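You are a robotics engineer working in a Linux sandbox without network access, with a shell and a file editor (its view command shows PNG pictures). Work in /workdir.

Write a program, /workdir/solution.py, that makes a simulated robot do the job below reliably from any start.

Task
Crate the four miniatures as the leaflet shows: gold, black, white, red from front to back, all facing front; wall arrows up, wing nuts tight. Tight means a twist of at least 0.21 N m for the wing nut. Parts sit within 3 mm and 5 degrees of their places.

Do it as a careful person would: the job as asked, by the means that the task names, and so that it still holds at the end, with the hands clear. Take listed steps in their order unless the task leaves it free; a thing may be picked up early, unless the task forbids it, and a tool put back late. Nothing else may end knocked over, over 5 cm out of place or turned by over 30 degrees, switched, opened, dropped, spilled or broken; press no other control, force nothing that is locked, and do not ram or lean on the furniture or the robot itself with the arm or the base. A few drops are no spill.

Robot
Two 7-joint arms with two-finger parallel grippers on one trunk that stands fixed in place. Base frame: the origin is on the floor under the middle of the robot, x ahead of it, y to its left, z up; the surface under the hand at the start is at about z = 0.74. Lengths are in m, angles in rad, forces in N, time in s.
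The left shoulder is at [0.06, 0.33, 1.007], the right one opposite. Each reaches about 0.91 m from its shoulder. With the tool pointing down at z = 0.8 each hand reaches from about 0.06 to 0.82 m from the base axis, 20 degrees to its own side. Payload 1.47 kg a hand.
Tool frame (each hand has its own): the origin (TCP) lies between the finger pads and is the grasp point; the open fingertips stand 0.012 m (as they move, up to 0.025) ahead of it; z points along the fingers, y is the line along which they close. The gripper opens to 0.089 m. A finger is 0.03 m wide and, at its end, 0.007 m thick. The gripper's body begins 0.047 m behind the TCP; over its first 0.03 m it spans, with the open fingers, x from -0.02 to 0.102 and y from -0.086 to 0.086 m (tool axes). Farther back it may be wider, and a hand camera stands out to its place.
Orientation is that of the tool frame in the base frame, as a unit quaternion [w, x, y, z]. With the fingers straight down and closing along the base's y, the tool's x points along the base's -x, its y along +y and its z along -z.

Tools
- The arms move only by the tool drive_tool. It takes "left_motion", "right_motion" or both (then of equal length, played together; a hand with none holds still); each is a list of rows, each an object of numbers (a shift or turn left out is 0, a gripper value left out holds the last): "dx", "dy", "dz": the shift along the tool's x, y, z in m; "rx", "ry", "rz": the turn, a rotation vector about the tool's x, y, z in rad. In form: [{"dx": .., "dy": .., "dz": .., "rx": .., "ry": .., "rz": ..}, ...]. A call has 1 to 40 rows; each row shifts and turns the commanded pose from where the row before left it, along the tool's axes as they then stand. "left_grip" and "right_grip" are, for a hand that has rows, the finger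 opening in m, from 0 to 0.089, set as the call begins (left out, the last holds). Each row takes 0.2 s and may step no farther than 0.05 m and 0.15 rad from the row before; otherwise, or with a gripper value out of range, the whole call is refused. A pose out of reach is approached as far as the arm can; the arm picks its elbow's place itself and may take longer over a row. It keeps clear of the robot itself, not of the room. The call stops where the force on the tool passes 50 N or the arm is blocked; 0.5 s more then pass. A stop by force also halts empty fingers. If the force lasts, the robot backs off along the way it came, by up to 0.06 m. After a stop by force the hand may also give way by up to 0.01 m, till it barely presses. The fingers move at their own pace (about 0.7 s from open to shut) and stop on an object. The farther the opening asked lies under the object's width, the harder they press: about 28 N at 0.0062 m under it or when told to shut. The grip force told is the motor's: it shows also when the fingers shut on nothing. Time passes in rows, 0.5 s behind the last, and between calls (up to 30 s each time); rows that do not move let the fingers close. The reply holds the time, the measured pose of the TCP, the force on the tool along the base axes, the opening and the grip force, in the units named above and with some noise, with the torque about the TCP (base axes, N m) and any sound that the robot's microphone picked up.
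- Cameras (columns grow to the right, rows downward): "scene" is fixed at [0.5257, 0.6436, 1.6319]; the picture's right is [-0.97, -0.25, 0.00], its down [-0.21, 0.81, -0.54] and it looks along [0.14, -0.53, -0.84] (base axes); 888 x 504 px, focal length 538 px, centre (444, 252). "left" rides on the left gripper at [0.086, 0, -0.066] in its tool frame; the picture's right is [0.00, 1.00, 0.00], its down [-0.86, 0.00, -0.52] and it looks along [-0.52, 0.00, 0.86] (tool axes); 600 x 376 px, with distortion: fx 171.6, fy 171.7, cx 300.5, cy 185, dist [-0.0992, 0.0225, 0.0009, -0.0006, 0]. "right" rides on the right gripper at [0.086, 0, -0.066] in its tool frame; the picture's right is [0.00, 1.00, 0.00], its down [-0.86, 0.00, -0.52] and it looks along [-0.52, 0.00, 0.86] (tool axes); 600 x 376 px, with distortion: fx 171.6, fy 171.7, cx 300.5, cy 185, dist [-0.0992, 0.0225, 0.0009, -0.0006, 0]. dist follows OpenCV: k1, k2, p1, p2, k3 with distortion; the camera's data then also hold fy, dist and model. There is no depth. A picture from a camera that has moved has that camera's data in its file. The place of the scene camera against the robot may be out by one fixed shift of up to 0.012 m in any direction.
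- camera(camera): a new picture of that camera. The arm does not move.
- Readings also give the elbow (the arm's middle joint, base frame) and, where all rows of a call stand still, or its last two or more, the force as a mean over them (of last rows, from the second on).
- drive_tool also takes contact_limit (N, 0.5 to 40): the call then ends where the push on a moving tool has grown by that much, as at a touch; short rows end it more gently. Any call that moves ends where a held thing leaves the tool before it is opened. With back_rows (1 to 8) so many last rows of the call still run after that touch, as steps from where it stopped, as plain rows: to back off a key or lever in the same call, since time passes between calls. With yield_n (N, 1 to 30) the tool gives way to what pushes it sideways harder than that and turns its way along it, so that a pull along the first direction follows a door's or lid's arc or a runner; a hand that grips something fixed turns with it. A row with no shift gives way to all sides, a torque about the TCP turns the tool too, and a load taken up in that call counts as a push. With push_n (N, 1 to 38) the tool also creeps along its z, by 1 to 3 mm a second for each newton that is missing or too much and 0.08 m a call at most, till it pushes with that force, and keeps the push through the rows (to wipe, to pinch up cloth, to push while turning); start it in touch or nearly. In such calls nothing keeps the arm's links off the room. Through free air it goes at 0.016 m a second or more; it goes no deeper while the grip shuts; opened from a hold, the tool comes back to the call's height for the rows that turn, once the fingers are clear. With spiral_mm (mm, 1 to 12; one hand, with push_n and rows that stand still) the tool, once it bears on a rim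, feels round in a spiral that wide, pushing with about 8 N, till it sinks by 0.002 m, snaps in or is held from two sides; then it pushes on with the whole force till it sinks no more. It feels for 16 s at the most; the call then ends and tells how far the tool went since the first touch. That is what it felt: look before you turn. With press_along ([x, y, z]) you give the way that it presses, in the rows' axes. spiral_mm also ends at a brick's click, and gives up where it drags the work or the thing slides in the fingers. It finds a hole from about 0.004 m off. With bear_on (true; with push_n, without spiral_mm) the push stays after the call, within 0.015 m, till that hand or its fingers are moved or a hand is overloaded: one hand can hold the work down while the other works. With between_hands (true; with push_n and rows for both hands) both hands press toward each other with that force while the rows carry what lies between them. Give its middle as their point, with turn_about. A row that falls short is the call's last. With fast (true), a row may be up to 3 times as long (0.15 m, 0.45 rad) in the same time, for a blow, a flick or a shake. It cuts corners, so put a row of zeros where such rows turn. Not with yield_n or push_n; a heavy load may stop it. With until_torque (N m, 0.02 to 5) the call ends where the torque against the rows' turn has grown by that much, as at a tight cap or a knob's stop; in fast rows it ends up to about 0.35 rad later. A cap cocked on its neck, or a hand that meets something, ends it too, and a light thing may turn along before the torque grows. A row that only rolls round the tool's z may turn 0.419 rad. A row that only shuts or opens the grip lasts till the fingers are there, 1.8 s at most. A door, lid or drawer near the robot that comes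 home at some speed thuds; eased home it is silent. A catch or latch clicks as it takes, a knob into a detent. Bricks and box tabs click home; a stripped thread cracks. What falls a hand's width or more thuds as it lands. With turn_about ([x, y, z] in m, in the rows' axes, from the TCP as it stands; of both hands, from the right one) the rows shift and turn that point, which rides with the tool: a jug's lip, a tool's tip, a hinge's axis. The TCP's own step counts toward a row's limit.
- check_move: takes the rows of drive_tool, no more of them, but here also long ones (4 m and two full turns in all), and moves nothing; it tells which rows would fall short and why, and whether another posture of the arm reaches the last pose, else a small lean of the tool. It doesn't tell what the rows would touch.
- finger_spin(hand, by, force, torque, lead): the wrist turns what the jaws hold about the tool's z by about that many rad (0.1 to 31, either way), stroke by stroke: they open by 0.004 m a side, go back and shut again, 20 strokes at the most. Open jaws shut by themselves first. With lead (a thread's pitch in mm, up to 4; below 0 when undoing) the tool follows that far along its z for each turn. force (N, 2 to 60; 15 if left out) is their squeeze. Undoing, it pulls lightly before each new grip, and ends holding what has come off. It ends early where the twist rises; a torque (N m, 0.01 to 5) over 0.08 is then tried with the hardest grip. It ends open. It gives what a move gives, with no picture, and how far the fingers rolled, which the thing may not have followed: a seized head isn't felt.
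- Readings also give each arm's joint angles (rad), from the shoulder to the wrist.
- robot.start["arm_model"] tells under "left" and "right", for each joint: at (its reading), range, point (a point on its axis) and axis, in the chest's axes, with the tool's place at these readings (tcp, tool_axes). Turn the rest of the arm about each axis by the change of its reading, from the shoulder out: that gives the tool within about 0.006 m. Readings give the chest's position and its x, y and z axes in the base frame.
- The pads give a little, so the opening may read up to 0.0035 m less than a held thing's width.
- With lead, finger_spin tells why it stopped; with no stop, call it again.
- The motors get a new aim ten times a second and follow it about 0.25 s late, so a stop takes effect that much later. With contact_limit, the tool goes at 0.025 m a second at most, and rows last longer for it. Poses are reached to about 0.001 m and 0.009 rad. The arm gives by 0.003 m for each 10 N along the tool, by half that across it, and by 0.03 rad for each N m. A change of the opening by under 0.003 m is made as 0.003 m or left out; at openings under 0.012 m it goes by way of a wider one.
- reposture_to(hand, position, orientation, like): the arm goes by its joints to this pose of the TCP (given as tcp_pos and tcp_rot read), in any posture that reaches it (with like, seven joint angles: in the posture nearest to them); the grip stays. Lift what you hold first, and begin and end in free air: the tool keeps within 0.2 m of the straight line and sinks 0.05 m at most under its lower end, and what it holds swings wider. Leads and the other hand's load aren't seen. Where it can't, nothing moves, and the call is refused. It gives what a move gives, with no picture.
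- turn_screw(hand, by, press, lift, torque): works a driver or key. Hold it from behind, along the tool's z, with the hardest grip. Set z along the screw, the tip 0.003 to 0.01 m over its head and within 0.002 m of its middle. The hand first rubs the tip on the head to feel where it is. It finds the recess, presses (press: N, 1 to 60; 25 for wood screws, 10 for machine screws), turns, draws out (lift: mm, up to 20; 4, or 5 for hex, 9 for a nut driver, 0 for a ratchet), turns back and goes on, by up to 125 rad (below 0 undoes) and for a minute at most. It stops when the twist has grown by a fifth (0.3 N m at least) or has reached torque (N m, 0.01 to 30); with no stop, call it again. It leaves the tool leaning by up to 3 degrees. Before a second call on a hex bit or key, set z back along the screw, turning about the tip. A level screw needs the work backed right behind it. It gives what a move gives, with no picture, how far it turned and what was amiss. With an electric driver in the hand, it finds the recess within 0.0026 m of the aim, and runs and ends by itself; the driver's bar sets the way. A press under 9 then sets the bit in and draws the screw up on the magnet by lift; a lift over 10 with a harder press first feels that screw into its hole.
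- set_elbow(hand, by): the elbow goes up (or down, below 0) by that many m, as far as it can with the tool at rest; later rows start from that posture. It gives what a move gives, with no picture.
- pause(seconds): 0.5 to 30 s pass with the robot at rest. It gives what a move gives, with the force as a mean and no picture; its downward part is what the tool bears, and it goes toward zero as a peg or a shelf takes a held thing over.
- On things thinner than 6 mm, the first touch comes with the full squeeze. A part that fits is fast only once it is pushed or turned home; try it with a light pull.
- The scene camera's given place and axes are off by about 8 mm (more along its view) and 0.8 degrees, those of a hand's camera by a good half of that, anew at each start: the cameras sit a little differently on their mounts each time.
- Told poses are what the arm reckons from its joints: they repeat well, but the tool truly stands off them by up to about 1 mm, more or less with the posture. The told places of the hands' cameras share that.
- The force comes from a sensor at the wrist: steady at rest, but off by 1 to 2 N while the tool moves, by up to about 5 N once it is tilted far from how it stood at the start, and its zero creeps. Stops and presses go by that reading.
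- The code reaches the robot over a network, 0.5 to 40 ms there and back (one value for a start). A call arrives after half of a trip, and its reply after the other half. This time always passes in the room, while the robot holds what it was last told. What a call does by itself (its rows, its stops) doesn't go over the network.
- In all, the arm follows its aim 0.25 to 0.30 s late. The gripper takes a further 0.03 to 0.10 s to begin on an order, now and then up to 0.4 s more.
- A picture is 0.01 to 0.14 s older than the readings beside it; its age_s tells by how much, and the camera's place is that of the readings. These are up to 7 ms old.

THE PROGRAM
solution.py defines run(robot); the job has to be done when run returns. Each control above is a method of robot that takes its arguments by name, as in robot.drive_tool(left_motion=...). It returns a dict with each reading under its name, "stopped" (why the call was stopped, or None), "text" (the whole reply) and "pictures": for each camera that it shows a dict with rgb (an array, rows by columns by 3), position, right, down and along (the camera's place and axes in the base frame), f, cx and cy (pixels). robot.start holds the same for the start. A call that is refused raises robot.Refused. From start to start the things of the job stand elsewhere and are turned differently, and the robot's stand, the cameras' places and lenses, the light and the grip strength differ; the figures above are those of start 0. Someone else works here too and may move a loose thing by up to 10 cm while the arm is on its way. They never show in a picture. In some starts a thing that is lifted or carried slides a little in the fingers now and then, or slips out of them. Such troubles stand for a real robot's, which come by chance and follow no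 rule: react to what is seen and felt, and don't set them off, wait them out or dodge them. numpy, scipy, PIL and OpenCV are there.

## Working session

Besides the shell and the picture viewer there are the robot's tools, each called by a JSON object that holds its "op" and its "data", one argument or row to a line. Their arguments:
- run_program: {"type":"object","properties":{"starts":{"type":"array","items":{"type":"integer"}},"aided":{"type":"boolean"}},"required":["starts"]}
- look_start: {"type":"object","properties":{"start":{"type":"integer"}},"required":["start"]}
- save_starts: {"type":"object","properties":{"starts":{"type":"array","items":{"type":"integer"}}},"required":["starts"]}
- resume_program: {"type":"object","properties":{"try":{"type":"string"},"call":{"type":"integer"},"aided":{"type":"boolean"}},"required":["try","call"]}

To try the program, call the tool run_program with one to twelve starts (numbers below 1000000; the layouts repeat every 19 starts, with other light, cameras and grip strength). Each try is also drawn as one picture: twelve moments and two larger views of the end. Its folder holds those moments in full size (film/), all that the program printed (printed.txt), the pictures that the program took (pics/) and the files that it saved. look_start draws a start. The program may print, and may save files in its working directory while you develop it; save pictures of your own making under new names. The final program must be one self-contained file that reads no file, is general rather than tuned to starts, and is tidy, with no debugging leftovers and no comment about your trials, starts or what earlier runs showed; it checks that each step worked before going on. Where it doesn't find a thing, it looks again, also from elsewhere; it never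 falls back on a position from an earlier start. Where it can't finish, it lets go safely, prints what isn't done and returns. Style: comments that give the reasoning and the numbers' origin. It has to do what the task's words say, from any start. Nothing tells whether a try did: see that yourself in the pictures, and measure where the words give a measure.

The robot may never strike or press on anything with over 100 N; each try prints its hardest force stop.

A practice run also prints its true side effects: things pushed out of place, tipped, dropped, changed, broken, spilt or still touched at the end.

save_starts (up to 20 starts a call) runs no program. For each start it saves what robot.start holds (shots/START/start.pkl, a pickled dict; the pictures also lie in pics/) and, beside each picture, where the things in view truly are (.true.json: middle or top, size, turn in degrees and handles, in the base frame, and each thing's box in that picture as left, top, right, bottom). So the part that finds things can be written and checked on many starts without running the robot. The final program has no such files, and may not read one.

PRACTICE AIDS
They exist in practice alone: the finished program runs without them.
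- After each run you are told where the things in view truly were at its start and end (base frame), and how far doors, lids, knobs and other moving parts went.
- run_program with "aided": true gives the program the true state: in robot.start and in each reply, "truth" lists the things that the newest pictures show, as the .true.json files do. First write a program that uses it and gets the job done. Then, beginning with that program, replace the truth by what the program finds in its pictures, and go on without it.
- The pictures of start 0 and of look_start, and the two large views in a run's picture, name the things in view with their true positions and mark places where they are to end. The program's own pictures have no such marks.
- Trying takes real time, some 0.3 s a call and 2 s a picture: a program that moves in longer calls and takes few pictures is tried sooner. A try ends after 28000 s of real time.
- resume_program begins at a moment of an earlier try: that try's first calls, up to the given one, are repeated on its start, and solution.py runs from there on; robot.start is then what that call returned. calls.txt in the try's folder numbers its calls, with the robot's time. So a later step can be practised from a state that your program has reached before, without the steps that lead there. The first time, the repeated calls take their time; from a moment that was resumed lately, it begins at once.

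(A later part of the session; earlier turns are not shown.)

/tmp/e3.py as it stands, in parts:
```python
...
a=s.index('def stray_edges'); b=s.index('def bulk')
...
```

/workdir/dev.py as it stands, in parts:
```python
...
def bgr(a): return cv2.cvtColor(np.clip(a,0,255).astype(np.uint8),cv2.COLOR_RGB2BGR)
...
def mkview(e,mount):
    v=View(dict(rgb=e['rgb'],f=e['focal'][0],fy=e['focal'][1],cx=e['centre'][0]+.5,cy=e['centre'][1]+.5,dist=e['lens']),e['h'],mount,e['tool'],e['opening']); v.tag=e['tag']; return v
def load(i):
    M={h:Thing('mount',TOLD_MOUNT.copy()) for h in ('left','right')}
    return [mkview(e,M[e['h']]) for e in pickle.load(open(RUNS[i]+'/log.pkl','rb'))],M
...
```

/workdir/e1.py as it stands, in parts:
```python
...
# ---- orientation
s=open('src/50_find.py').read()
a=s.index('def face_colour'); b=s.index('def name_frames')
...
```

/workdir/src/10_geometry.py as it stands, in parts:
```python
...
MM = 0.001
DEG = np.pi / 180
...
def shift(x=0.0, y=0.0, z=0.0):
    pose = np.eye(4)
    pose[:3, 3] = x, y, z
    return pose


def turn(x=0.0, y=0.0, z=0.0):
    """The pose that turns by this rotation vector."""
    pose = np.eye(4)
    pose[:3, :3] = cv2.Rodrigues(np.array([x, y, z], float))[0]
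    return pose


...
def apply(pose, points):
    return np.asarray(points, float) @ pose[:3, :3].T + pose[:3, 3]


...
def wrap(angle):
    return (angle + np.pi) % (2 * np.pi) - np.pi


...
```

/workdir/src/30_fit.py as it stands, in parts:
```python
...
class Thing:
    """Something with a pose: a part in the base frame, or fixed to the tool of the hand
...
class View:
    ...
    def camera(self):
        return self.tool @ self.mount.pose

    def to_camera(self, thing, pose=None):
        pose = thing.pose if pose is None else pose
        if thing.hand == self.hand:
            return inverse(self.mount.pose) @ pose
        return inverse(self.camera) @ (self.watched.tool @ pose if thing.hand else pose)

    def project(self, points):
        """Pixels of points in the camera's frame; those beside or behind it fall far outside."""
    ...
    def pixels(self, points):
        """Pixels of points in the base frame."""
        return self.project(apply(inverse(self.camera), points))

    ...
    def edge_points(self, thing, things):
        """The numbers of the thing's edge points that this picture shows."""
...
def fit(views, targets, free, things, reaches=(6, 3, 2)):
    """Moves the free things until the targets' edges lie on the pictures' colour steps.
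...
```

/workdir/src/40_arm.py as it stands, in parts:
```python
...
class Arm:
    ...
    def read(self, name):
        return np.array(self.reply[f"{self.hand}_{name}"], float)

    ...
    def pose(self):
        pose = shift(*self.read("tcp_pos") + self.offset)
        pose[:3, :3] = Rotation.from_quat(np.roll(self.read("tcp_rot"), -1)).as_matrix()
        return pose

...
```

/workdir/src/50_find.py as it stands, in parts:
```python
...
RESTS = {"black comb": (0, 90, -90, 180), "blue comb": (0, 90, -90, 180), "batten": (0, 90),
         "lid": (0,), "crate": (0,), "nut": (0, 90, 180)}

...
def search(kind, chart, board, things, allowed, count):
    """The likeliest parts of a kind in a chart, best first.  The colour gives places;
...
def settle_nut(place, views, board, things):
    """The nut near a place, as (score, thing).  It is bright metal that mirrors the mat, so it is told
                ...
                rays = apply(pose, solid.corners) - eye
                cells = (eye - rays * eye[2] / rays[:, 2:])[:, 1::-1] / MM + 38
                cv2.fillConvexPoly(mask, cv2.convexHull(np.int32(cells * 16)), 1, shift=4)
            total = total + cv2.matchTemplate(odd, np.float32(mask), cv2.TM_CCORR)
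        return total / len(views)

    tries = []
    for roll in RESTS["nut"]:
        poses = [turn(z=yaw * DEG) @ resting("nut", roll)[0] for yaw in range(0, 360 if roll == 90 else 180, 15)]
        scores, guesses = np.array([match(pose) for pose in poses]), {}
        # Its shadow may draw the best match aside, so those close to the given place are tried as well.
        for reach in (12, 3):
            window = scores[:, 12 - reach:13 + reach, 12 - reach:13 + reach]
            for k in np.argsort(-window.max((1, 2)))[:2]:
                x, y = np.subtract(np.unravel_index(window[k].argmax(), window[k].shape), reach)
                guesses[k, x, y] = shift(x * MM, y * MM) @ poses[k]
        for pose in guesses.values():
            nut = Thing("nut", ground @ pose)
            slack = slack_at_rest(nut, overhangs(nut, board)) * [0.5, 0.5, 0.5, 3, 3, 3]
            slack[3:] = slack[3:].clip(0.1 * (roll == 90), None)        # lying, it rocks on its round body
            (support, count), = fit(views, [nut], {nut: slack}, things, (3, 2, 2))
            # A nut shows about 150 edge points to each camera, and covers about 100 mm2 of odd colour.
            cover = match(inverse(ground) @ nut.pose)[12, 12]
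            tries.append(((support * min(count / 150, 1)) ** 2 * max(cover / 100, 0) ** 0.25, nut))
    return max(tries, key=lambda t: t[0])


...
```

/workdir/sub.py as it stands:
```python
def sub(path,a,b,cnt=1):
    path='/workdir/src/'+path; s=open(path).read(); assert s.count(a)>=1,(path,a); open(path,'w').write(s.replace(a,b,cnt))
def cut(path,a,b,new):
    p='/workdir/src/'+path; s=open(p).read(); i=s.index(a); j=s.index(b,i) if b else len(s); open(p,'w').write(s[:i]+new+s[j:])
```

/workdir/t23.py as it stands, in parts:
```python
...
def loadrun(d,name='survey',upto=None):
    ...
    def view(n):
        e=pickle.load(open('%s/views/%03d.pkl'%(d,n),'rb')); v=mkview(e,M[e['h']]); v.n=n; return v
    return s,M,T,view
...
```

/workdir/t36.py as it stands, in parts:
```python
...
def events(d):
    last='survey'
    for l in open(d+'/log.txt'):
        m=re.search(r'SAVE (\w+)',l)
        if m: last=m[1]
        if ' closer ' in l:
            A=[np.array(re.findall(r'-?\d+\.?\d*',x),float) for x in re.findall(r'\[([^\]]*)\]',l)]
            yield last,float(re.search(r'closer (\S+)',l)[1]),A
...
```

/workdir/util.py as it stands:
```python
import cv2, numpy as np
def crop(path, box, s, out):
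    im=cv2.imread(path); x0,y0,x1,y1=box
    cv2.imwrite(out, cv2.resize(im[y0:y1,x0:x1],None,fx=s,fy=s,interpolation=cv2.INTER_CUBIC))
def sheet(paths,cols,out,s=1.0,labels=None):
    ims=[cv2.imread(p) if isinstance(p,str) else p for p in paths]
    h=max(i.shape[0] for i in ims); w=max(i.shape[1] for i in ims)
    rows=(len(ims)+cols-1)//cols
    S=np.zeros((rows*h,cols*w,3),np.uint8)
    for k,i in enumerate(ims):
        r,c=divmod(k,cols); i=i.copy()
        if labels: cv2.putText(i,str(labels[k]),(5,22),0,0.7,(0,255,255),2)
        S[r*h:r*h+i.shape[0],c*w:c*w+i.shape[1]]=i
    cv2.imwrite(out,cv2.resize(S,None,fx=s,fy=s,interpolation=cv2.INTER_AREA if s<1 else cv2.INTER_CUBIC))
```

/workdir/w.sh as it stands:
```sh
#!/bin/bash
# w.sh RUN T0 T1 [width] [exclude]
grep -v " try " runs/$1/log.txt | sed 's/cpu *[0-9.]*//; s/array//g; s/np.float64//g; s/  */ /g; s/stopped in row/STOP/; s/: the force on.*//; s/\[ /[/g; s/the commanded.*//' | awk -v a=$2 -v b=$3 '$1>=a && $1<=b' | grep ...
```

```bash
cd /workdir && cat dev.py | head -40; cat > t40.py <<'EOF'
# show the model over close views of a closer event: t40.py RUNDIR firstview
from t36 import *
d=sys.argv[1]; ims=[]; lab=[]
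for n0 in map(int,sys.argv[2:]):
  for last,old,A in events(d):
    if len(A[4]) and int(A[4][0])==n0:
        src=re.search(r'FROM (\S+)/survey',open(d+'/log.txt').read())
        s,M,T,view=loadrun(src[1] if src else d,'survey' if src else last); B=[t for t in T if t.kind=='board'][0]
        p=A[0]/1e3; T=[t for t in T if t is not B and t.kind!='nut']
        def view(n):
            e=pickle.load(open('%s/views/%03d.pkl'%(d,n),'rb')); v=mkview(e,M[e['h']]); v.n=n; return v
        V=[view(int(n)) for n in A[4]]
        sc,n=settle_nut(shift(*p),V,B,T)
        print(n0,'%.2f'%sc,n.middle*1e3,n.pose[2,:3],[fit([v],[n],{},T,(2,)) for v in V],[v.hand for v in V])
        for v in V:
            c=v.pixels(n.middle); x0,y0=np.int32(c)-35; im=bgr(v.rgb.astype(np.uint8)); im=np.pad(im,((50,50),(50,50),(0,0)))[y0+50:y0+120,x0+50:x0+120]
            im=cv2.resize(im,None,fx=5,fy=5,interpolation=cv2.INTER_CUBIC)
            k=v.edge_points(n,T); P=(v.project(apply(v.to_camera(n),n.shape.points[k]))-(x0,y0)+.5)*5-.5
            for q in P: cv2.circle(im,tuple(np.int32(q)),1,(0,0,255),-1)
            ims.append(im); lab.append(str(v.n))
sheet(ims,3,'v/a.png',1,lab)
EOF
python t40.py runs/031_start76 16 33 51
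```

```text
import pickle,glob,os,sys,time,json
src=''.join(open(f).read() for f in sorted(glob.glob('/workdir/src/[1-9]*_*.py')))
exec(compile(src,'solution','exec'))
from util import sheet
np.set_printoptions(precision=2,suppress=True,linewidth=170)
def cam_pose(p):
    R=np.array([p['right'],p['down'],p['along']],float).T; u,_,vt=np.linalg.svd(R)
    T=np.eye(4); T[:3,:3]=u@vt; T[:3,3]=p['position']; return T
def tcp_pose(l,h):
    q=l[h+'_tcp_rot']; T=np.eye(4); T[:3,:3]=Rotation.from_quat([*q[1:],q[0]]).as_matrix(); T[:3,3]=l[h+'_tcp_pos']; return T
def bgr(a): return cv2.cvtColor(np.clip(a,0,255).astype(np.uint8),cv2.COLOR_RGB2BGR)
def draw(view,targets,things,s=3,box=None,col=(0,255,255)):
    im=cv2.resize(bgr(view.rgb),None,fx=s,fy=s,interpolation=cv2.INTER_CUBIC)
    for t in targets:
        ch=view.edge_points(t,things); uv=(view.project(apply(view.to_camera(t),t.shape.points[ch]))+.5)*s-.5
        for u in uv: cv2.circle(im,(int(u[0]*16),int(u[1]*16)),int(9*max(1,s/3)),col,-1,cv2.LINE_AA,4)
    if box: im=im[int(box[1]*s):int(box[3]*s),int(box[0]*s):int(box[2]*s)]
    return im
def edge_report(views,thing,things,minn=25,reach=2):
    """per edge: 3D offset (mm) that best explains the residuals"""
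    acc={}
    for v in views:
        t=v.gripper if thing is None else thing
        g=Edges(v,t,things,reach)
        if not len(g.points): continue
        e,w,sl,_=g.misfit(1.2); own=sl@v.to_camera(t)[:3,:3]
        for k in np.unique(t.shape.edge[g.chosen]):
            m=t.shape.edge[g.chosen]==k; a=acc.setdefault(k,[np.zeros((3,3)),np.zeros(3),0,0])
            a[0]+=own[m].T@(own[m]*w[m,None]); a[1]+=own[m].T@(e[m]*w[m]); a[2]+=m.sum(); a[3]+=w[m].sum()
    out=[]
    for k,(H,b,n,w) in sorted(acc.items()):
        if n<minn: continue
        H=H+np.eye(3)*1e6; d=-np.linalg.solve(H,b); P=t.shape.points[t.shape.edge==k]
        out.append((P.mean(0)*1e3,t.shape.along[t.shape.edge==k][0],d*1e3,np.sqrt(np.diag(np.linalg.inv(H)))*1e3,n,w/n))
    return out
RUNS={int(d.split('start')[1])%19:d for d in sorted(glob.glob('/workdir/runs/009_*')+glob.glob('/workdir/runs/010_*')+glob.glob('/workdir/runs/011_*'))}
def mkview(e,mount):
    v=View(dict(rgb=e['rgb'],f=e['focal'][0],fy=e['focal'][1],cx=e['centre'][0]+.5,cy=e['centre'][1]+.5,dist=e['lens']),e['h'],mount,e['tool'],e['opening']); v.tag=e['tag']; return v
def load(i):
    M={h:Thing('mount',TOLD_MOUNT.copy()) for h in ('left','right')}
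16 0.14 [ 450.63 -176.04  753.57] [-0.02  0.98 -0.2 ] [[(np.float64(0.36396608728536334), 167)], [(np.float64(0.44745457649456455), 166)], [(np.float64(0.4044452492375852), 164)]] ['right', 'right', 'right']
33 0.19 [ 691.51 -221.67  754.9 ] [ 0.12  0.99 -0.04] [[(np.float64(0.4377219694164196), 176)], [(np.float64(0.30306865117140463), 159)], [(np.float64(0.4305856415468147), 131)]] ['right', 'right', 'right']
51 0.18 [ 691.59 -222.48  754.96] [-0.    1.   -0.03] [[(np.float64(0.46107325745005506), 176)], [(np.float64(0.2946132861333818), 145)], [(np.float64(0.45443204479383087), 130)]] ['right', 'right', 'right']
```

View /workdir/v/a.png

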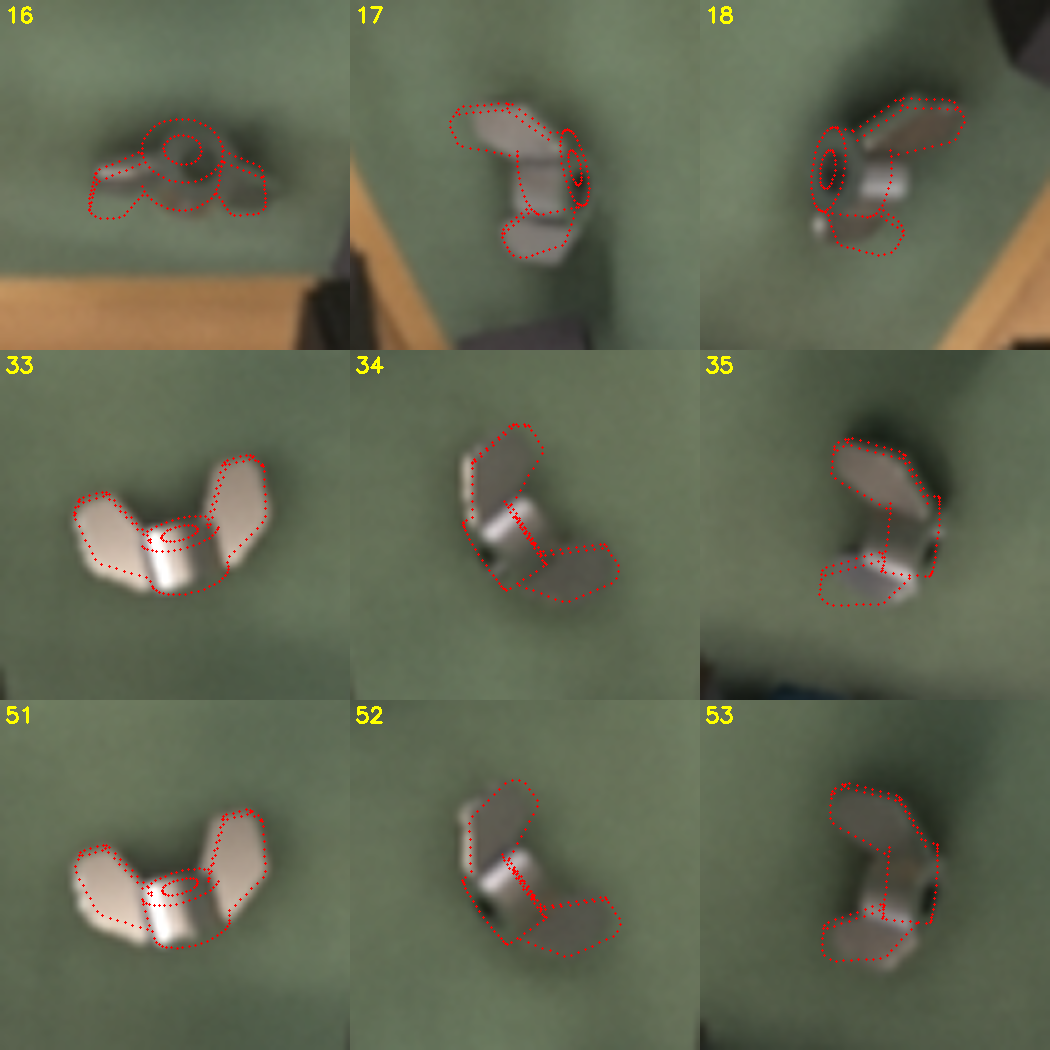

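```bash
cd /workdir && python - <<'EOF'
from sub import *
sub('src/50_find.py','''        for pose in guesses.values():
            nut = Thing("nut", ground @ pose)
''','''        # Lying, it rocks on its round body, by up to 20 degrees till a wing touches.
        for pose, rock in itertools.product(guesses.values(), (0, 18, -18) if roll == 90 else (0,)):
            nut = Thing("nut", ground @ pose @ turn(z=rock * DEG))
''')
sub('src/50_find.py','''0.1 * (roll == 90), None)        # lying, it rocks on its round body
''','''0.1 * (roll == 90), None)
''')
EOF
cat > t41.py <<'EOF'
from t36 import *
for d in sys.argv[1:]:
  src=re.search(r'FROM (\S+)/survey',open(d+'/log.txt').read()); seen=[]
  for last,old,A in events(d):
    if not len(A[4]) or any(np.linalg.norm(A[1]-q)<3 for q in seen): continue
    seen.append(A[1])
    s,M,T,view=loadrun(src[1] if src else d,'survey' if src else last); B=[t for t in T if t.kind=='board'][0]
    p=A[0]/1e3; T=[t for t in T if t is not B and t.kind!='nut']
    def view(n):
        e=pickle.load(open('%s/views/%03d.pkl'%(d,n),'rb')); v=mkview(e,M[e['h']]); v.n=n; return v
    V=[view(int(n)) for n in A[4]]; t0=time.time()
    sc,n=settle_nut(shift(*p),V,B,T)
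    print(d[-2:],int(A[4][0]),'old %.2f new %.2f'%(old,sc),'moved %.1f'%np.linalg.norm(n.middle*1e3-A[1]),'z %.1f->%.1f'%(A[3][2],n.pose[2,2]),'rock %d'%np.degrees(np.arcsin(n.pose[2,0])),'yaw %d'%np.degrees(wrap(np.arctan2(*n.pose[1::-1,2])-np.arctan2(*A[3][1::-1]))) if abs(A[3][2])<.7 else '','%.1fs'%(time.time()-t0))
EOF
python t41.py runs/031_start76 runs/031_start79
```

```text
76 0 old 0.36 new 0.36 moved 0.0 z -0.0->-0.0 rock 0 yaw 0 0.5s
76 9 old 0.39 new 0.39 moved 0.0 z 1.0->1.0 rock 0  0.4s
76 12 old 0.35 new 0.34 moved 0.1 z 0.0->0.0 rock 5 yaw 0 0.4s
76 16 old 0.14 new 0.14 moved 0.0 z -0.2->-0.2 rock -1 yaw 0 0.7s
76 33 old 0.19 new 0.19 moved 0.0 z -0.0->-0.0 rock 6 yaw 0 0.4s
76 131 old 0.38 new 0.38 moved 0.0 z -0.1->-0.1 rock 15 yaw 0 0.5s
76 140 old 0.27 new 0.26 moved 0.0 z -0.3->-0.3 rock 2 yaw 0 0.5s
76 149 old 0.33 new 0.33 moved 0.0 z -0.1->-0.1 rock -15 yaw 0 0.4s
76 158 old 0.33 new 0.33 moved 0.0 z 1.0->1.0 rock 0  0.4s
76 161 old 0.35 new 0.35 moved 0.1 z -0.0->-0.0 rock 12 yaw 0 0.5s
76 170 old 0.19 new 0.19 moved 0.0 z -0.1->-0.1 rock 3 yaw 0 0.5s
76 192 old 0.19 new 0.19 moved 0.0 z -1.0->-1.0 rock 0  0.4s
76 200 old 0.23 new 0.21 moved 0.0 z -0.1->-0.1 rock 1 yaw 0 0.5s
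76 209 old 0.45 new 0.45 moved 0.0 z 1.0->1.0 rock 0  0.4s
79 0 old 0.32 new 0.32 moved 0.1 z 0.1->0.0 rock 1 yaw 0 0.4s
79 9 old 0.35 new 0.35 moved 0.0 z 1.0->1.0 rock 0  0.4s
79 12 old 0.29 new 0.29 moved 1.1 z 0.1->0.1 rock 0 yaw -5 0.5s
79 16 old 0.33 new 0.33 moved 0.0 z -0.1->-0.1 rock 12 yaw 0 0.4s
79 20 old 0.22 new 0.22 moved 0.0 z -0.1->-0.1 rock 1 yaw 0 0.6s
79 34 old 0.03 new 0.03 moved 0.0 z -0.1->-0.1 rock 0 yaw 0 0.4s
79 42 old 0.19 new 0.19 moved 0.0 z -0.1->-0.1 rock 2 yaw 0 0.5s
79 78 old 0.39 new 0.39 moved 0.0 z -0.0->-0.0 rock 13 yaw 0 0.4s
79 87 old 0.19 new 0.19 moved 0.0 z -0.0->0.0 rock 1 yaw 0 0.5s
79 120 old 0.24 new 0.24 moved 0.0 z -1.0->-1.0 rock 0  0.7s
79 146 old 0.18 new 0.15 moved 3.6 z -1.0->-1.0 rock 0  0.6s
79 162 old 0.15 new 0.16 moved 0.0 z 0.1->0.1 rock -5 yaw 0 0.7s
79 194 old 0.34 new 0.34 moved 0.0 z 1.0->1.0 rock 0  0.6sTraceback (most recent call last):
  File "<stdin>", line 2, in <module>
  File "/workdir/sub.py", line 2, in sub
    path='/workdir/src/'+path; s=open(path).read(); assert s.count(a)>=1,(path,a); open(path,'w').write(s.replace(a,b,cnt))
                                 ~~~~^^^^^^
FileNotFoundError: [Errno 2] No such file or directory: '/workdir/src/src/50_find.py'
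```

```bash
cd /workdir && python - <<'EOF'
from sub import *
sub('50_find.py','''        for pose in guesses.values():
            nut = Thing("nut", ground @ pose)
''','''        # Lying, it rocks on its round body, by up to 20 degrees till a wing touches.
        for pose, rock in itertools.product(guesses.values(), (0, 18, -18) if roll == 90 else (0,)):
            nut = Thing("nut", ground @ pose @ turn(z=rock * DEG))
''')
sub('50_find.py','''0.1 * (roll == 90), None)        # lying, it rocks on its round body
''','''0.1 * (roll == 90), None)
''')
EOF
python t41.py runs/031_start76 runs/031_start79
```

```text
76 0 old 0.36 new 0.36 moved 0.0 z -0.0->-0.0 rock 0 yaw 0 0.7s
76 9 old 0.39 new 0.39 moved 0.0 z 1.0->1.0 rock 0  0.8s
76 12 old 0.35 new 0.39 moved 1.1 z 0.0->-0.1 rock 17 yaw 2 0.6s
76 16 old 0.14 new 0.14 moved 0.0 z -0.2->-0.2 rock -1 yaw 0 1.1s
76 33 old 0.19 new 0.19 moved 0.0 z -0.0->-0.0 rock 6 yaw 0 0.6s
76 131 old 0.38 new 0.39 moved 0.2 z -0.1->-0.1 rock 17 yaw 1 0.6s
76 140 old 0.27 new 0.27 moved 0.2 z -0.3->-0.3 rock 7 yaw 0 0.7s
76 149 old 0.33 new 0.34 moved 0.2 z -0.1->-0.1 rock -17 yaw 0 0.6s
76 158 old 0.33 new 0.33 moved 0.0 z 1.0->1.0 rock 0  0.6s
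76 161 old 0.35 new 0.36 moved 0.4 z -0.0->-0.0 rock 15 yaw 1 0.8s
76 170 old 0.19 new 0.20 moved 0.6 z -0.1->-0.1 rock -7 yaw 0 0.7s
76 192 old 0.19 new 0.19 moved 0.0 z -1.0->-1.0 rock 0  0.7s
76 200 old 0.23 new 0.22 moved 0.5 z -0.1->-0.1 rock 8 yaw 0 0.7s
76 209 old 0.45 new 0.45 moved 0.0 z 1.0->1.0 rock 0  0.6s
79 0 old 0.32 new 0.32 moved 0.1 z 0.1->0.0 rock 1 yaw 0 0.6s
79 9 old 0.35 new 0.35 moved 0.0 z 1.0->1.0 rock 0  0.6s
79 12 old 0.29 new 0.30 moved 0.3 z 0.1->0.2 rock 3 yaw 1 0.7s
79 16 old 0.33 new 0.33 moved 0.0 z -0.1->-0.1 rock 12 yaw 0 0.6s
79 20 old 0.22 new 0.22 moved 0.0 z -0.1->-0.1 rock 1 yaw 0 1.1s
79 34 old 0.03 new 0.04 moved 0.6 z -0.1->-0.1 rock -17 yaw 1 0.6s
79 42 old 0.19 new 0.19 moved 0.0 z -0.1->-0.1 rock 2 yaw 0 0.7s
79 78 old 0.39 new 0.39 moved 0.0 z -0.0->-0.0 rock 13 yaw 0 0.6s
79 87 old 0.19 new 0.19 moved 0.0 z -0.0->0.0 rock 1 yaw 0 0.7s
79 120 old 0.24 new 0.24 moved 0.0 z -1.0->-1.0 rock 0  1.0s
79 146 old 0.18 new 0.16 moved 4.1 z -1.0->0.1 rock -25  1.0s
79 162 old 0.15 new 0.17 moved 2.2 z 0.1->0.2 rock 24 yaw 3 0.9s
79 194 old 0.34 new 0.34 moved 0.0 z 1.0->1.0 rock 0  0.9s
```

```bash
cd /workdir && cat >> t40.py <<'EOF'
EOF
python - <<'EOF'
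s=open('/workdir/t40.py').read()
s=s.replace("        for v in V:\n            c=","""        P0=n.pose
        for v in V:
            res=[]
            for dx,dy in itertools.product((-3,0,3),(-3,0,3)):
                n.pose=shift(dx*MM,dy*MM)@P0; r=fit([v],[n],{n:(.002,.002,.002,.1,.1,.1)},T,(3,2,2))[0]; res.append((r[0],n.pose))
            r,n.pose=max(res,key=lambda x:x[0]); print('   ',v.n,'%.2f'%r,n.middle*1e3,n.pose[:3,2],'rock %.2f'%n.pose[2,0],'cam',v.camera[:3,3]*1e3)
            c=""")
open('/workdir/t40b.py','w').write(s)
EOF
python t40b.py runs/031_start76 16 33 170; cat runs/031_start76/printed.txt | tail -5; ls runs/031_start76
```

```text
16 0.14 [ 450.63 -176.04  753.57] [-0.02  0.98 -0.2 ] [[(np.float64(0.36396608728536334), 167)], [(np.float64(0.44745457649456455), 166)], [(np.float64(0.4044452492375852), 164)]] ['right', 'right', 'right']
    16 0.49 [ 448.3  -178.09  752.74] [-0.92  0.09 -0.37] rock -0.12 cam [ 550.87 -164.77  865.48]
    17 0.50 [ 450.63 -176.51  752.51] [-0.96  0.04 -0.28] rock 0.00 cam [ 478.29 -107.58  886.7 ]
    18 0.43 [ 448.81 -176.62  752.9 ] [-0.96 -0.05 -0.28] rock -0.01 cam [ 489.85 -252.57  865.36]
33 0.19 [ 691.51 -221.67  754.9 ] [ 0.12  0.99 -0.04] [[(np.float64(0.4377219694164196), 176)], [(np.float64(0.30306865117140463), 159)], [(np.float64(0.4305856415468147), 131)]] ['right', 'right', 'right']
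    33 0.50 [ 691.56 -219.94  753.44] [ 0.96  0.15 -0.24] rock 0.07 cam [ 751.64 -221.75  885.21]
    34 0.38 [ 690.6  -220.34  755.48] [ 0.96  0.27 -0.05] rock 0.07 cam [ 698.78 -197.02  896.72]
    35 0.49 [ 689.74 -219.27  753.  ] [ 0.96  0.26 -0.15] rock 0.20 cam [ 721.73 -309.67  864.08]
170 0.20 [ 532.01 -313.32  754.98] [-0.13  0.99 -0.09] [[(np.float64(0.43348954871041395), 176)], [(np.float64(0.3503903159020243), 103)], [(np.float64(0.46961005170146075), 134)]] ['right', 'right', 'right']
    170 0.52 [ 532.63 -312.81  753.1 ] [ 0.97  0.07 -0.22] rock -0.14 cam [ 595.92 -311.75  883.23]
    171 0.39 [ 534.48 -312.63  755.45] [ 0.98  0.15 -0.16] rock -0.13 cam [ 542.27 -288.7   895.21]
    172 0.50 [ 531.68 -313.27  753.81] [ 0.99  0.09 -0.11] rock -0.08 cam [ 543.43 -336.07  895.41]
calls.txt
end.pkl
film
film.png
log.txt
pics
printed.txt
solution.py
views
```

View /workdir/v/a.png

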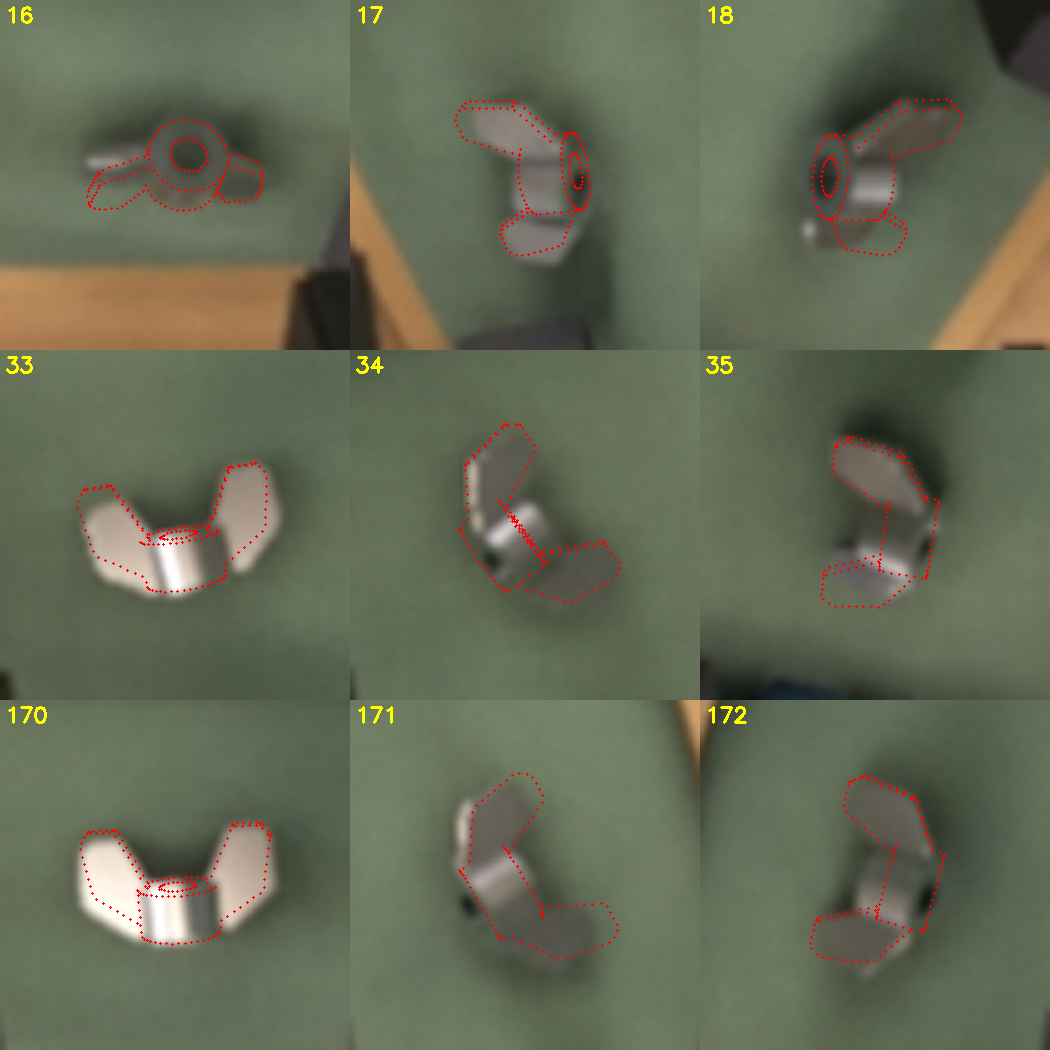

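```bash
cd /workdir && grep -n -i "nut" src/20_shapes.py | head -20; sed -n '/^def nut_shape/,/^$/p' src/20_shapes.py; python - <<'EOF'
from sub import *
sub('50_find.py','"nut": (0, 90, 180)}','"nut": (0, 90, 119, 180)}')
sub('50_find.py','range(0, 360 if roll == 90 else 180, 15)','range(0, 360 if roll % 180 else 180, 15)')
s=open('/workdir/t41.py').read()
s=s.replace("print(d[-2:]","if sc>old+.03 or sc<.25 or abs(n.pose[2,2]+.48)<.15: print(d[-11:]").replace("seen.append(A[1])","seen.append(A[1]); N+=1").replace("for d in sys","N=0\nfor d in sys")+"print(N)\n"
open('/workdir/t41.py','w').write(s)
EOF
python t41.py runs/031_start* runs/028_start{76,77,79,81,85,87,88,91,92}
```

```text
119:NUT_BODY = 8.0
171:def nut_shape():
174:    return Shape([rod(0, 0, 6.8, (0, NUT_BODY))] + wings, ring(0, 0, NUT_BODY, 3.2) + ring(0, 0, 0, 3.2, -1),
204:    "nut": nut_shape(),
def nut_shape():
    wing = [(5.5, 1), (14.5, 7), (16, 16), (14.5, 18), (10, 18), (5, 8)]
    wings = [slab([(x * side, z) for x, z in wing], (-1.25, 1.25)) for side in SIDES]
    return Shape([rod(0, 0, 6.8, (0, NUT_BODY))] + wings, ring(0, 0, NUT_BODY, 3.2) + ring(0, 0, 0, 3.2, -1),
                 spacing=1.5)

031_start76 0 old 0.36 new 0.41 moved 1.1 z -0.0->-0.3 rock 1 yaw 1 0.8s
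031_start76 12 old 0.35 new 0.39 moved 1.1 z 0.0->-0.1 rock 17 yaw 2 0.7s
031_start76 16 old 0.14 new 0.31 moved 2.1 z -0.2->-0.5 rock 3 yaw -6 1.3s
031_start76 33 old 0.19 new 0.24 moved 1.1 z -0.0->-0.5 rock 0 yaw 2 0.7s
031_start76 140 old 0.27 new 0.30 moved 1.8 z -0.3->-0.5 rock 0 yaw 10 0.8s
031_start76 170 old 0.19 new 0.28 moved 0.3 z -0.1->-0.5 rock -4 yaw 1 0.8s
031_start76 192 old 0.19 new 0.38 moved 3.8 z -1.0->-0.5 rock 4  0.8s
031_start76 200 old 0.23 new 0.36 moved 1.3 z -0.1->-0.5 rock 3 yaw -6 0.8s
031_start79 20 old 0.22 new 0.36 moved 1.2 z -0.1->-0.5 rock 0 yaw -7 1.2s
031_start79 34 old 0.03 new 0.04 moved 0.6 z -0.1->-0.1 rock -17 yaw 1 0.7s
031_start79 42 old 0.19 new 0.22 moved 1.4 z -0.1->-0.5 rock 1 yaw 5 0.9s
031_start79 87 old 0.19 new 0.36 moved 1.6 z -0.0->-0.5 rock -2 yaw 5 0.8s
031_start79 120 old 0.24 new 0.24 moved 0.0 z -1.0->-1.0 rock 0  1.2s
031_start79 146 old 0.18 new 0.16 moved 4.1 z -1.0->0.1 rock -25  1.2s
031_start79 162 old 0.15 new 0.17 moved 2.2 z 0.1->0.2 rock 24 yaw 3 1.1s
031_start85 24 old 0.41 new 0.45 moved 0.4 z 0.0->-0.0 rock 0 yaw 0 0.7s
031_start85 37 old 0.26 new 0.45 moved 3.4 z 0.0->-0.5 rock 0 yaw -12 0.7s
031_start85 49 old 0.33 new 0.37 moved 0.9 z 0.1->0.0 rock -18 yaw 0 0.7s
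028_start76 128 old 0.37 new 0.40 moved 0.4 z -0.1->-0.1 rock 18 yaw 2 0.8s
028_start76 131 old 0.33 new 0.39 moved 0.3 z 0.1->0.1 rock 16 yaw -2 0.7s
028_start79 135 old 0.13 new 0.14 moved 0.0 z 0.1->0.1 rock 0 yaw 0 0.8s
028_start79 189 old 0.31 new 0.35 moved 0.6 z -0.1->-0.0 rock -17 yaw -3 0.9s
028_start81 138 old 0.25 new 0.33 moved 0.5 z 0.0->0.0 rock -17 yaw 2 1.0s
028_start85 138 old 0.43 new 0.46 moved 0.8 z -0.1->-0.3 rock -1 yaw 2 0.8s
028_start85 147 old 0.37 new 0.40 moved 0.3 z 0.0->0.1 rock -18 yaw -3 0.8s
028_start85 173 old 0.27 new 0.26 moved 0.0 z -0.5->-0.5 rock 3 yaw 0 0.7s
028_start85 182 old 0.05 new 0.03 moved 6.7 z -1.0->-0.5 rock 1  1.0s
028_start87 142 old 0.40 new 0.46 moved 0.8 z 0.1->0.0 rock 15 yaw 1 0.7s
028_start88 210 old 0.46 new 0.49 moved 0.7 z -0.1->-0.0 rock 18 yaw 2 0.7s
028_start91 146 old 0.38 new 0.42 moved 0.5 z -0.1->0.0 rock 16 yaw 0 0.8s
114
```

```bash
cd /workdir && python t40.py runs/031_start79 120 146 162 | cut -c1-70; ./w.sh 031_start79 0 3000 150 "crate|stray|confirm|lifted|open|SAVE" | grep -vE "SOUGHT.*None|nut 0" | head -70
```

```text
120 0.24 [ 330.23 -263.91  757.19] [-0.   -0.02 -1.  ] [[(np.float64(0
146 0.16 [ 331.13 -267.63  756.75] [-0.43  0.9   0.07] [[(np.float64(0
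162 0.17 [ 333.8  -267.5   756.63] [0.42 0.89 0.15] [[(np.float64(0.45
 0.0 FROM /workdir/runs/028_start79/survey.pkl
 15.5 closer 0.32 [388.65 -490.43 748.02] -> [387.51 -491.32 746.53] x [0.3 -0.95 0.01] z [-0.95 -0.3 0.05] [0, 1, 2]
 15.5 ASIDE nut True 90 right cost 6.0 from [387.51 -491.32 746.31] to [367.56 -215.6 752.31]
 27.7 down [0.36 -0.41 1.98 -1.65 -2.3 -1.14] [0.1 0. -0.2] None q3 -0.03
 28.9 shut 32.3 [-0.9 0.8 3.1] 26.5
 54.7 lowered [-0.03 -0.14 -0.3 ] [0.8 0.4 0.9] q3 0.02
 76.5 SOUGHT nut [367.66 -212.58 759.28] (([368.05, -216.88, 748.49]), ([0. , -0.01, 1. ])) [4, 5, 6, 7, 8]
 94.4 closer 0.35 [368.05 -216.8 757.49] -> [367.94 -217.17 757.88] x [1. 0.03 -0. ] z [0. 0.01 1. ] [9, 10, 11]
 94.4 RESULT 1 [367.94 -217.17 757.51] 1.0
 105.8 closer 0.29 [430.56 -471.03 747.85] -> [430.45 -471.26 746.27] x [0.15 -0.99 -0.07] z [-0.98 -0.16 0.12] [12, 13, 14]
 105.8 ASIDE nut False 90 right cost 21.0 from [430.45 -471.26 746.31] to [336.58 -265.62 755.31]
 117.2 down [-0.18 0.35 2.42 1.51 -1.31 2.1 ] [-0.3 -0.3 -0.1] None q3 -0.00
 118.4 shut 18.0 [-1.7 0.3 3.7] 25.7
 132.3 lowered [0.06 0.53 0.2 ] [0.4 -0.1 0.1] q3 0.05
 146.9 closer 0.33 [327.62 -265.11 755.51] -> [327.2 -263.31 754.75] x [-0.06 -0.97 0.21] z [-1. 0.05 -0.06] [16, 17, 18]
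 146.9 ASIDE nut True 90 left cost 6.0 from [327.2 -263.31 755.31] to [327.58 -265.62 752.31]
 165.4 down [-0.14 -0.26 1.59 -2. -0.02 -2.25] [0. 0.3 1.3] None q3 0.02
 166.8 shut 31.3 [-0.5 1.5 4.5] 25.9
 171.1 TROUBLE the nut has twisted in the fingers None [0.0122, 0.0462]
 180.8 lowered [-0.09 -0.57 0.1 ] [0.3 0.1 1.5] q3 0.03
 200.4 closer 0.22 [326.47 -264.03 755.39] -> [321.2 -251.48 754.09] x [0.35 -0.94 0.02] z [-0.93 -0.35 -0.13] [20, 21, 22]
 200.4 ASIDE nut True 90 left cost 6.0 from [321.2 -251.48 755.31] to [327.58 -265.62 752.31]
 219.7 down [-0.11 -0.26 1.58 -0.59 3.96 2.55] [-0.2 1. 0.5] None q3 0.07
 221.4 shut 32.3 [-0.4 1.3 3.2] 25.8
 241.1 stop [0.13 -0.12 1.5 ] [-0.1 -0.4 0.5]
 241.1 lowered [0.13 -0.12 1.5 ] [-0.1 -0.4 0.5] q3 0.00
 276.2 SOUGHT nut [347.63 -365.61 748.51] (([467.55, -217.69, 755.47]), ([-0.1 , 0.99, 0.12])) [29, 30, 31, 32, 33]
 292.4 closer 0.03 [459.92 -213.06 756.56] -> [457.48 -211.48 754.71] x [-0.97 -0.23 -0.01] z [-0.22 0.97 -0.07] [34, 35, 36]
 292.4 TROUBLE the nut is not where it should be None [0.0459, 0.0462]
 303.1 SOUGHT nut [459.92 -213.06 756.31] (([330.99, -271.29, 755.31]), ([-0.03, 0.98, -0.22])) [37, 38, 39, 40, 41]
 320.2 closer 0.19 [336.99 -277.71 753.35] -> [337.25 -275.32 753.93] x [0.88 0.47 0.04] z [0.47 -0.87 -0.13] [42, 43, 44]
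 320.2 TROUBLE the nut is not where it should be None [0.0459, 0.0462]
 345.6 SOUGHT nut [347.63 -365.61 748.51] (([329.52, -271.6 , 755.38]), ([0.06, 0.98, -0.19])) [50, 51, 52, 53, 54]
 358.1 closer 0.20 [335.75 -277.87 753.64] -> [336.67 -275.13 753.45] x [0.87 0.48 0.07] z [0.49 -0.85 -0.2 ] [55, 56, 57]
 358.1 TROUBLE the nut is not where it should be None [0.0459, 0.0462]
 415.9 SOUGHT nut [277.47 -15.64 748.51] (([389.33, 130.78, 766.52]), ([0., -0., -1.])) [73, 74, 75, 76, 77]
 415.9 closer 1.00 [389.33 130.8 757.52] -> [389.33 130.8 757.52] x [1. 0.02 0. ] z [0. 0. -1.] []
 415.9 NO ASIDE nut [([389.33, 130.8 , 757.51])]
 415.9 RESULT 2 [389.33 130.8 757.51] -1.0
 432.7 closer 0.39 [362.88 -390.95 756.1 ] -> [361.21 -389.61 755.23] x [0.52 -0.82 0.24] z [-0.84 -0.54 -0.01] [78, 79, 80]
 432.7 ASIDE nut False 90 right cost 6.0 from [361.21 -389.61 755.31] to [336.58 -265.62 755.31]
 447.6 down [0.82 -0.08 2.12 1.38 2.47 -4.76] [0. 0.4 -0.3] None q3 0.00
 448.7 shut 12.2 [-0.2 1.8 3. ] 25.2
 452.2 TROUBLE the nut is not where it should be None [0.0459, 0.0456]
 468.4 SOUGHT nut [360.88 -389.29 755.31] (([354.79, -375.3 , 755.46]), ([-0.03, 0.95, -0.3 ])) [82, 83, 84, 85, 86]
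 480.8 closer 0.19 [348.72 -381.38 752.78] -> [351.38 -381.44 754.99] x [0.53 -0.85 0.02] z [-0.85 -0.53 -0. ] [87, 88, 89]
 480.8 TROUBLE the nut is not where it should be None [0.0459, 0.0456]
 496.9 SOUGHT nut [348.72 -381.38 754.7 ] (([330.37, -270.65, 755.36]), ([0.05, 0.96, -0.29])) [90, 91, 92, 93, 94]
 509.0 closer 0.16 [336.04 -277.16 752.79] -> [335.91 -276.5 753.98] x [0.77 0.64 0. ] z [0.64 -0.76 -0.14] [95, 96, 97]
 509.0 TROUBLE the nut is not where it should be None [0.0459, 0.0456]
 534.3 SOUGHT nut [347.63 -365.61 748.51] (([355.11, -376.07, 755.39]), ([-0.05, 1. , -0.06])) [103, 104, 105, 106, 107]
 546.7 closer 0.19 [348.68 -382.34 754.85] -> [349.67 -380.36 753.73] x [0.73 -0.68 0.03] z [-0.67 -0.73 -0.13] [108, 109, 110]
 546.7 TROUBLE the nut is not where it should be None [0.0459, 0.0456]
 561.2 SOUGHT nut [348.68 -382.34 755.23] (([357.82, -376.6 , 755.01]), ([-0.03, 1. , 0.05])) [111, 112, 113, 114, 115]
 573.6 closer 0.21 [350.22 -381.4 755.5 ] -> [350.53 -380.84 753.42] x [0.61 -0.79 0.06] z [-0.78 -0.61 -0.17] [116, 117, 118]
 573.6 ASIDE nut False 90 right cost 6.0 from [350.53 -380.84 755.31] to [336.58 -265.62 755.31]
 585.7 down [0.82 -0.09 2.8 1.22 2.55 4.48] [0.2 0.1 -0.1] None q3 0.02
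 586.9 shut 32.0 [-1. 0.2 3.1] 26.0
 623.9 closer 0.24 [327.32 -265.81 767.71] -> [330.22 -263.92 757.19] x [-0.29 0.96 -0. ] z [-0.02 -0.01 -1. ] [120, 121, 122]
 623.9 ASIDE nut True 180 right cost 6.0 from [330.22 -263.92 757.51] to [287.57 -232.75 764.97]
 640.0 down [0.08 0.02 0.87 2.8 0.39 3.9 ] [0.1 0. -0.2] None q3 -0.02
 640.9 shut 10.5 [-3.4 0.3 12.1] 26.0
 645.1 TROUBLE the nut is not where it should be None [0.0459, 0.0275]
 658.0 SOUGHT nut [330.15 -263.33 757.51] (([335.41, -267.11, 755.19]), ([0.06, 1. , -0.07])) [124, 125, 126, 127, 128]
 670.5 closer 0.18 [341.89 -273.32 754.58] -> [338.71 -273.48 753.74] x [0.49 0.87 0.02] z [0.86 -0.48 -0.17] [129, 130, 131]
 670.5 TROUBLE the nut is not where it should be None [0.0459, 0.0275]
 682.5 SOUGHT nut [341.89 -273.32 755.21] (([334.35, -262.14, 755.08]), ([0.05, 0.99, -0.15])) [132, 133, 134, 135, 136]
 694.8 closer 0.25 [325.46 -262.53 753.77] -> [325.16 -262.64 754.09] x [-0. -0.99 0.1 ] z [-0.99 -0.01 -0.12] [137, 138, 139]
 694.8 ASIDE nut True 90 left cost 6.0 from [325.16 -262.64 755.31] to [327.58 -265.62 752.31]
 715.0 down [0.01 0.5 1.77 0. -0. 5.12] [-0.1 0.5 1. ] None q3 0.04
```

View /workdir/v/a.png

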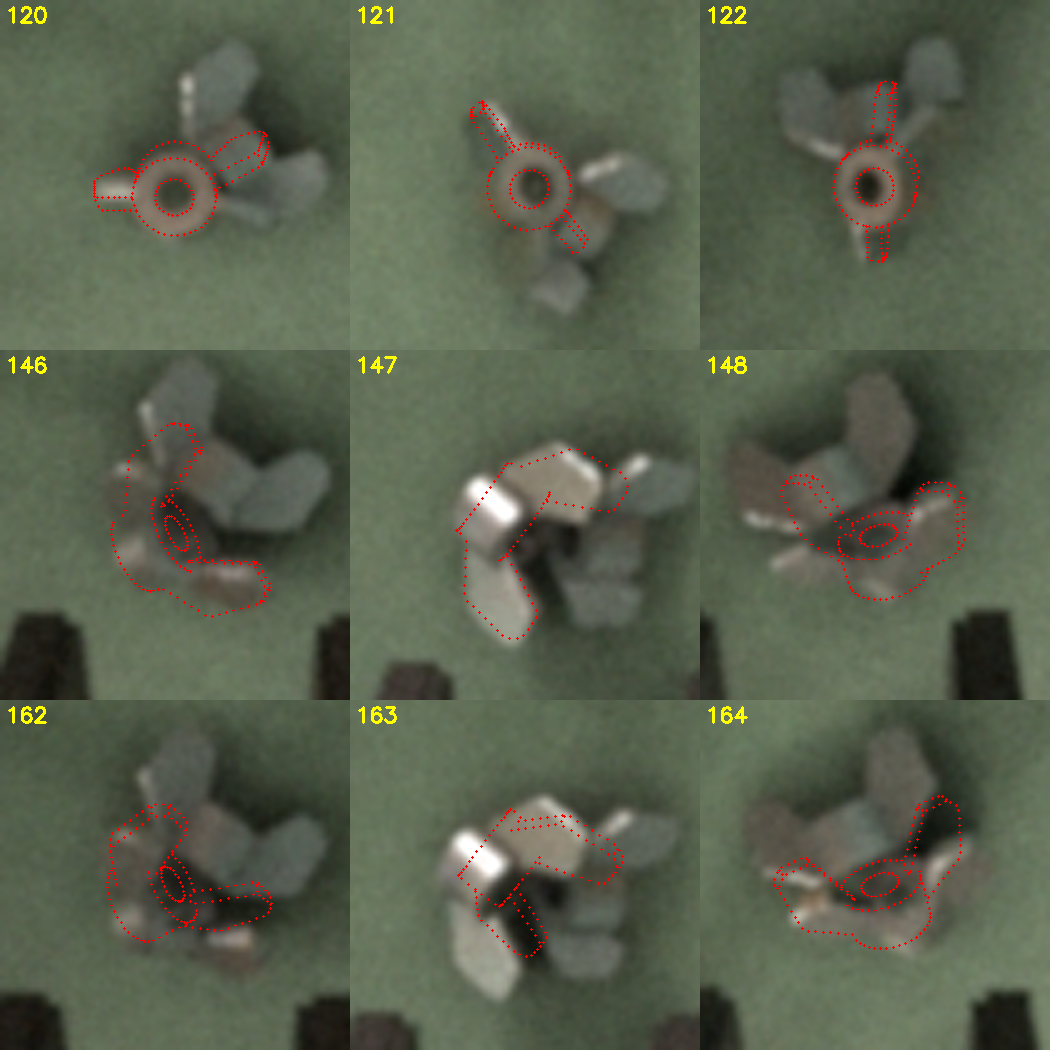

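```bash
cd /workdir && python - <<'EOF'
from sub import *
sub('50_find.py','''            slack[3:] = slack[3:].clip(0.1 * (roll == 90), None)
''','''            slack[3:] = slack[3:].clip((0, 0.1, 0.1) if roll % 180 else 0, None)
''')
EOF
cat > t42.py <<'EOF'
from t36 import *
for d in sys.argv[1:]:
  L=open(d+'/log.txt').read().split('\n'); src=re.search(r'FROM (\S+)/survey','\n'.join(L))
  idx=[i for i,l in enumerate(L) if ' closer ' in l]
  for i,(last,old,A) in zip(idx,events(d)):
    if not len(A[4]) or 'ASIDE nut True 90' not in L[i+1]: continue
    s,M,T,view=loadrun(src[1] if src else d,'survey' if src else last); B=[t for t in T if t.kind=='board'][0]
    p=A[0]/1e3; T=[t for t in T if t is not B and t.kind!='nut']
    def view(n):
        e=pickle.load(open('%s/views/%03d.pkl'%(d,n),'rb')); v=mkview(e,M[e['h']]); v.n=n; return v
    sc,n=settle_nut(shift(*p),[view(int(n)) for n in A[4]],B,T)
    out=[]
    for l in L[i+2:i+16]:
        if ' shut ' in l: out.append(l.split('shut')[1].split()[0]+' fz'+re.findall(r'-?\d+\.?\d*',l.split('[')[1].split(']')[0])[2])
        if ' down ' in l: out.append('dn'+re.findall(r'-?\d+\.?\d*',l.split('[')[1])[2])
        if 'TROUBLE' in l: out.append(l.split('the nut')[1][:12]); break
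        if 'SOUGHT' in l: out.append('up' if re.search(r'1\.\s*\]\)\)',l) else 'LYING'); break
    print(d[-11:].replace('_start','/'),L[i+1].split()[-1][:0]+re.search(r'(left|right)',L[i+1])[1][0],'z%.1f'%n.pose[2,2],'rock %2d'%abs(np.degrees(np.arcsin(n.pose[2,0]))),*out)
EOF
python t42.py runs/031_start* runs/028_start{76,77,79,81,85,87,88,91,92} | sort -k5 -n | awk '{print}' | column -c 200
```

```text
bash: column: command not found
```

```bash
cd /workdir && python t42.py runs/031_start* runs/028_start{76,77,79,81,85,87,88,91,92} | sort -k5 -n | paste - - | cut -c1-200
```

```text
031/76 l z-0.5 rock  0 dn-0.35 32.5 fz0.1 LYING	031/76 r z-0.5 rock  0 dn2.25 32.0 fz2.2 LYING
031/77 r z-0.0 rock  0 dn1.92 31.8 fz3.8 up	031/79 l z-0.5 rock  0 dn1.58 32.3 fz3.2 LYING
031/79 l z-0.5 rock  0 dn1.77 32.0 fz3.8 LYING	031/79 r z-0.2 rock  0 dn1.98 32.3 fz3.1 up
031/85 r z-0.1 rock  0 dn-0.63 31.9 fz0.1 up	031/76 r z-0.3 rock  1 dn2.59 32.0 fz2.5 up
031/76 r z-0.5 rock  1 dn1.48 32.5 fz2.2 LYING	031/85 r z-0.5 rock  1 dn2.12 32.7 fz2.7 up
031/76 r z-0.5 rock  2 dn2.36 32.5 fz4. up	028/85 r z-0.5 rock  3 dn1.58 8.0 fz5.  is not wher
031/91 r z0.0 rock  6 dn1.9 32.0 fz2.6 up	031/77 r z0.0 rock  9 dn2.59 31.1 fz4. up
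031/79 l z-0.0 rock 12 dn1.59 31.3 fz4.5  has twisted	028/77 l z0.0 rock 13 dn0.51 31.1 fz-0.1 up
031/77 r z0.0 rock 15 dn1.9 31.1 fz2.5 up	031/88 r z0.0 rock 15 dn2. 31.3 fz2.8 up
031/91 r z0.0 rock 15 dn1.83 31.2 fz3.6 up	031/91 r z0.0 rock 15 dn1.94 31.6 fz2.9 up
028/76 r z-0.0 rock 16 dn2.36 32.0 fz2.1 up	028/85 r z0.0 rock 16 dn-0.61 31.9 fz0.4 up
028/91 r z-0.0 rock 16 dn2.22 31.2 fz4.1 up	028/91 r z0.0 rock 16 dn2.05 31.2 fz3.1 up
028/92 r z0.0 rock 16 dn2.3 31.6 fz3.5 up	031/85 r z-0.0 rock 16 dn2.27 31.2 fz2.4 up
028/79 l z-0.0 rock 17 dn1.88 31.3 fz4.3  has left th	031/77 r z-0.1 rock 17 dn2.05 31.4 fz2.7 up
031/85 r z-0.0 rock 17 dn2.23 13.3 fz3.5  is not wher	031/91 r z0.0 rock 17 dn2.04 31.2 fz3.3 up
028/87 r z-0.1 rock 18 dn1.65 31.1 fz0.4 up	028/88 r z-0.0 rock 18 dn1.7 31.7 fz2.7 up
031/76 r z-0.0 rock 18 dn1.43 31.6 fz0.2  has left th	031/76 r z-0.0 rock 18 dn2.1 3.2 fz3.3  is not wher
031/85 r z-0.0 rock 18 dn2.31 31.5 fz2. up	
```

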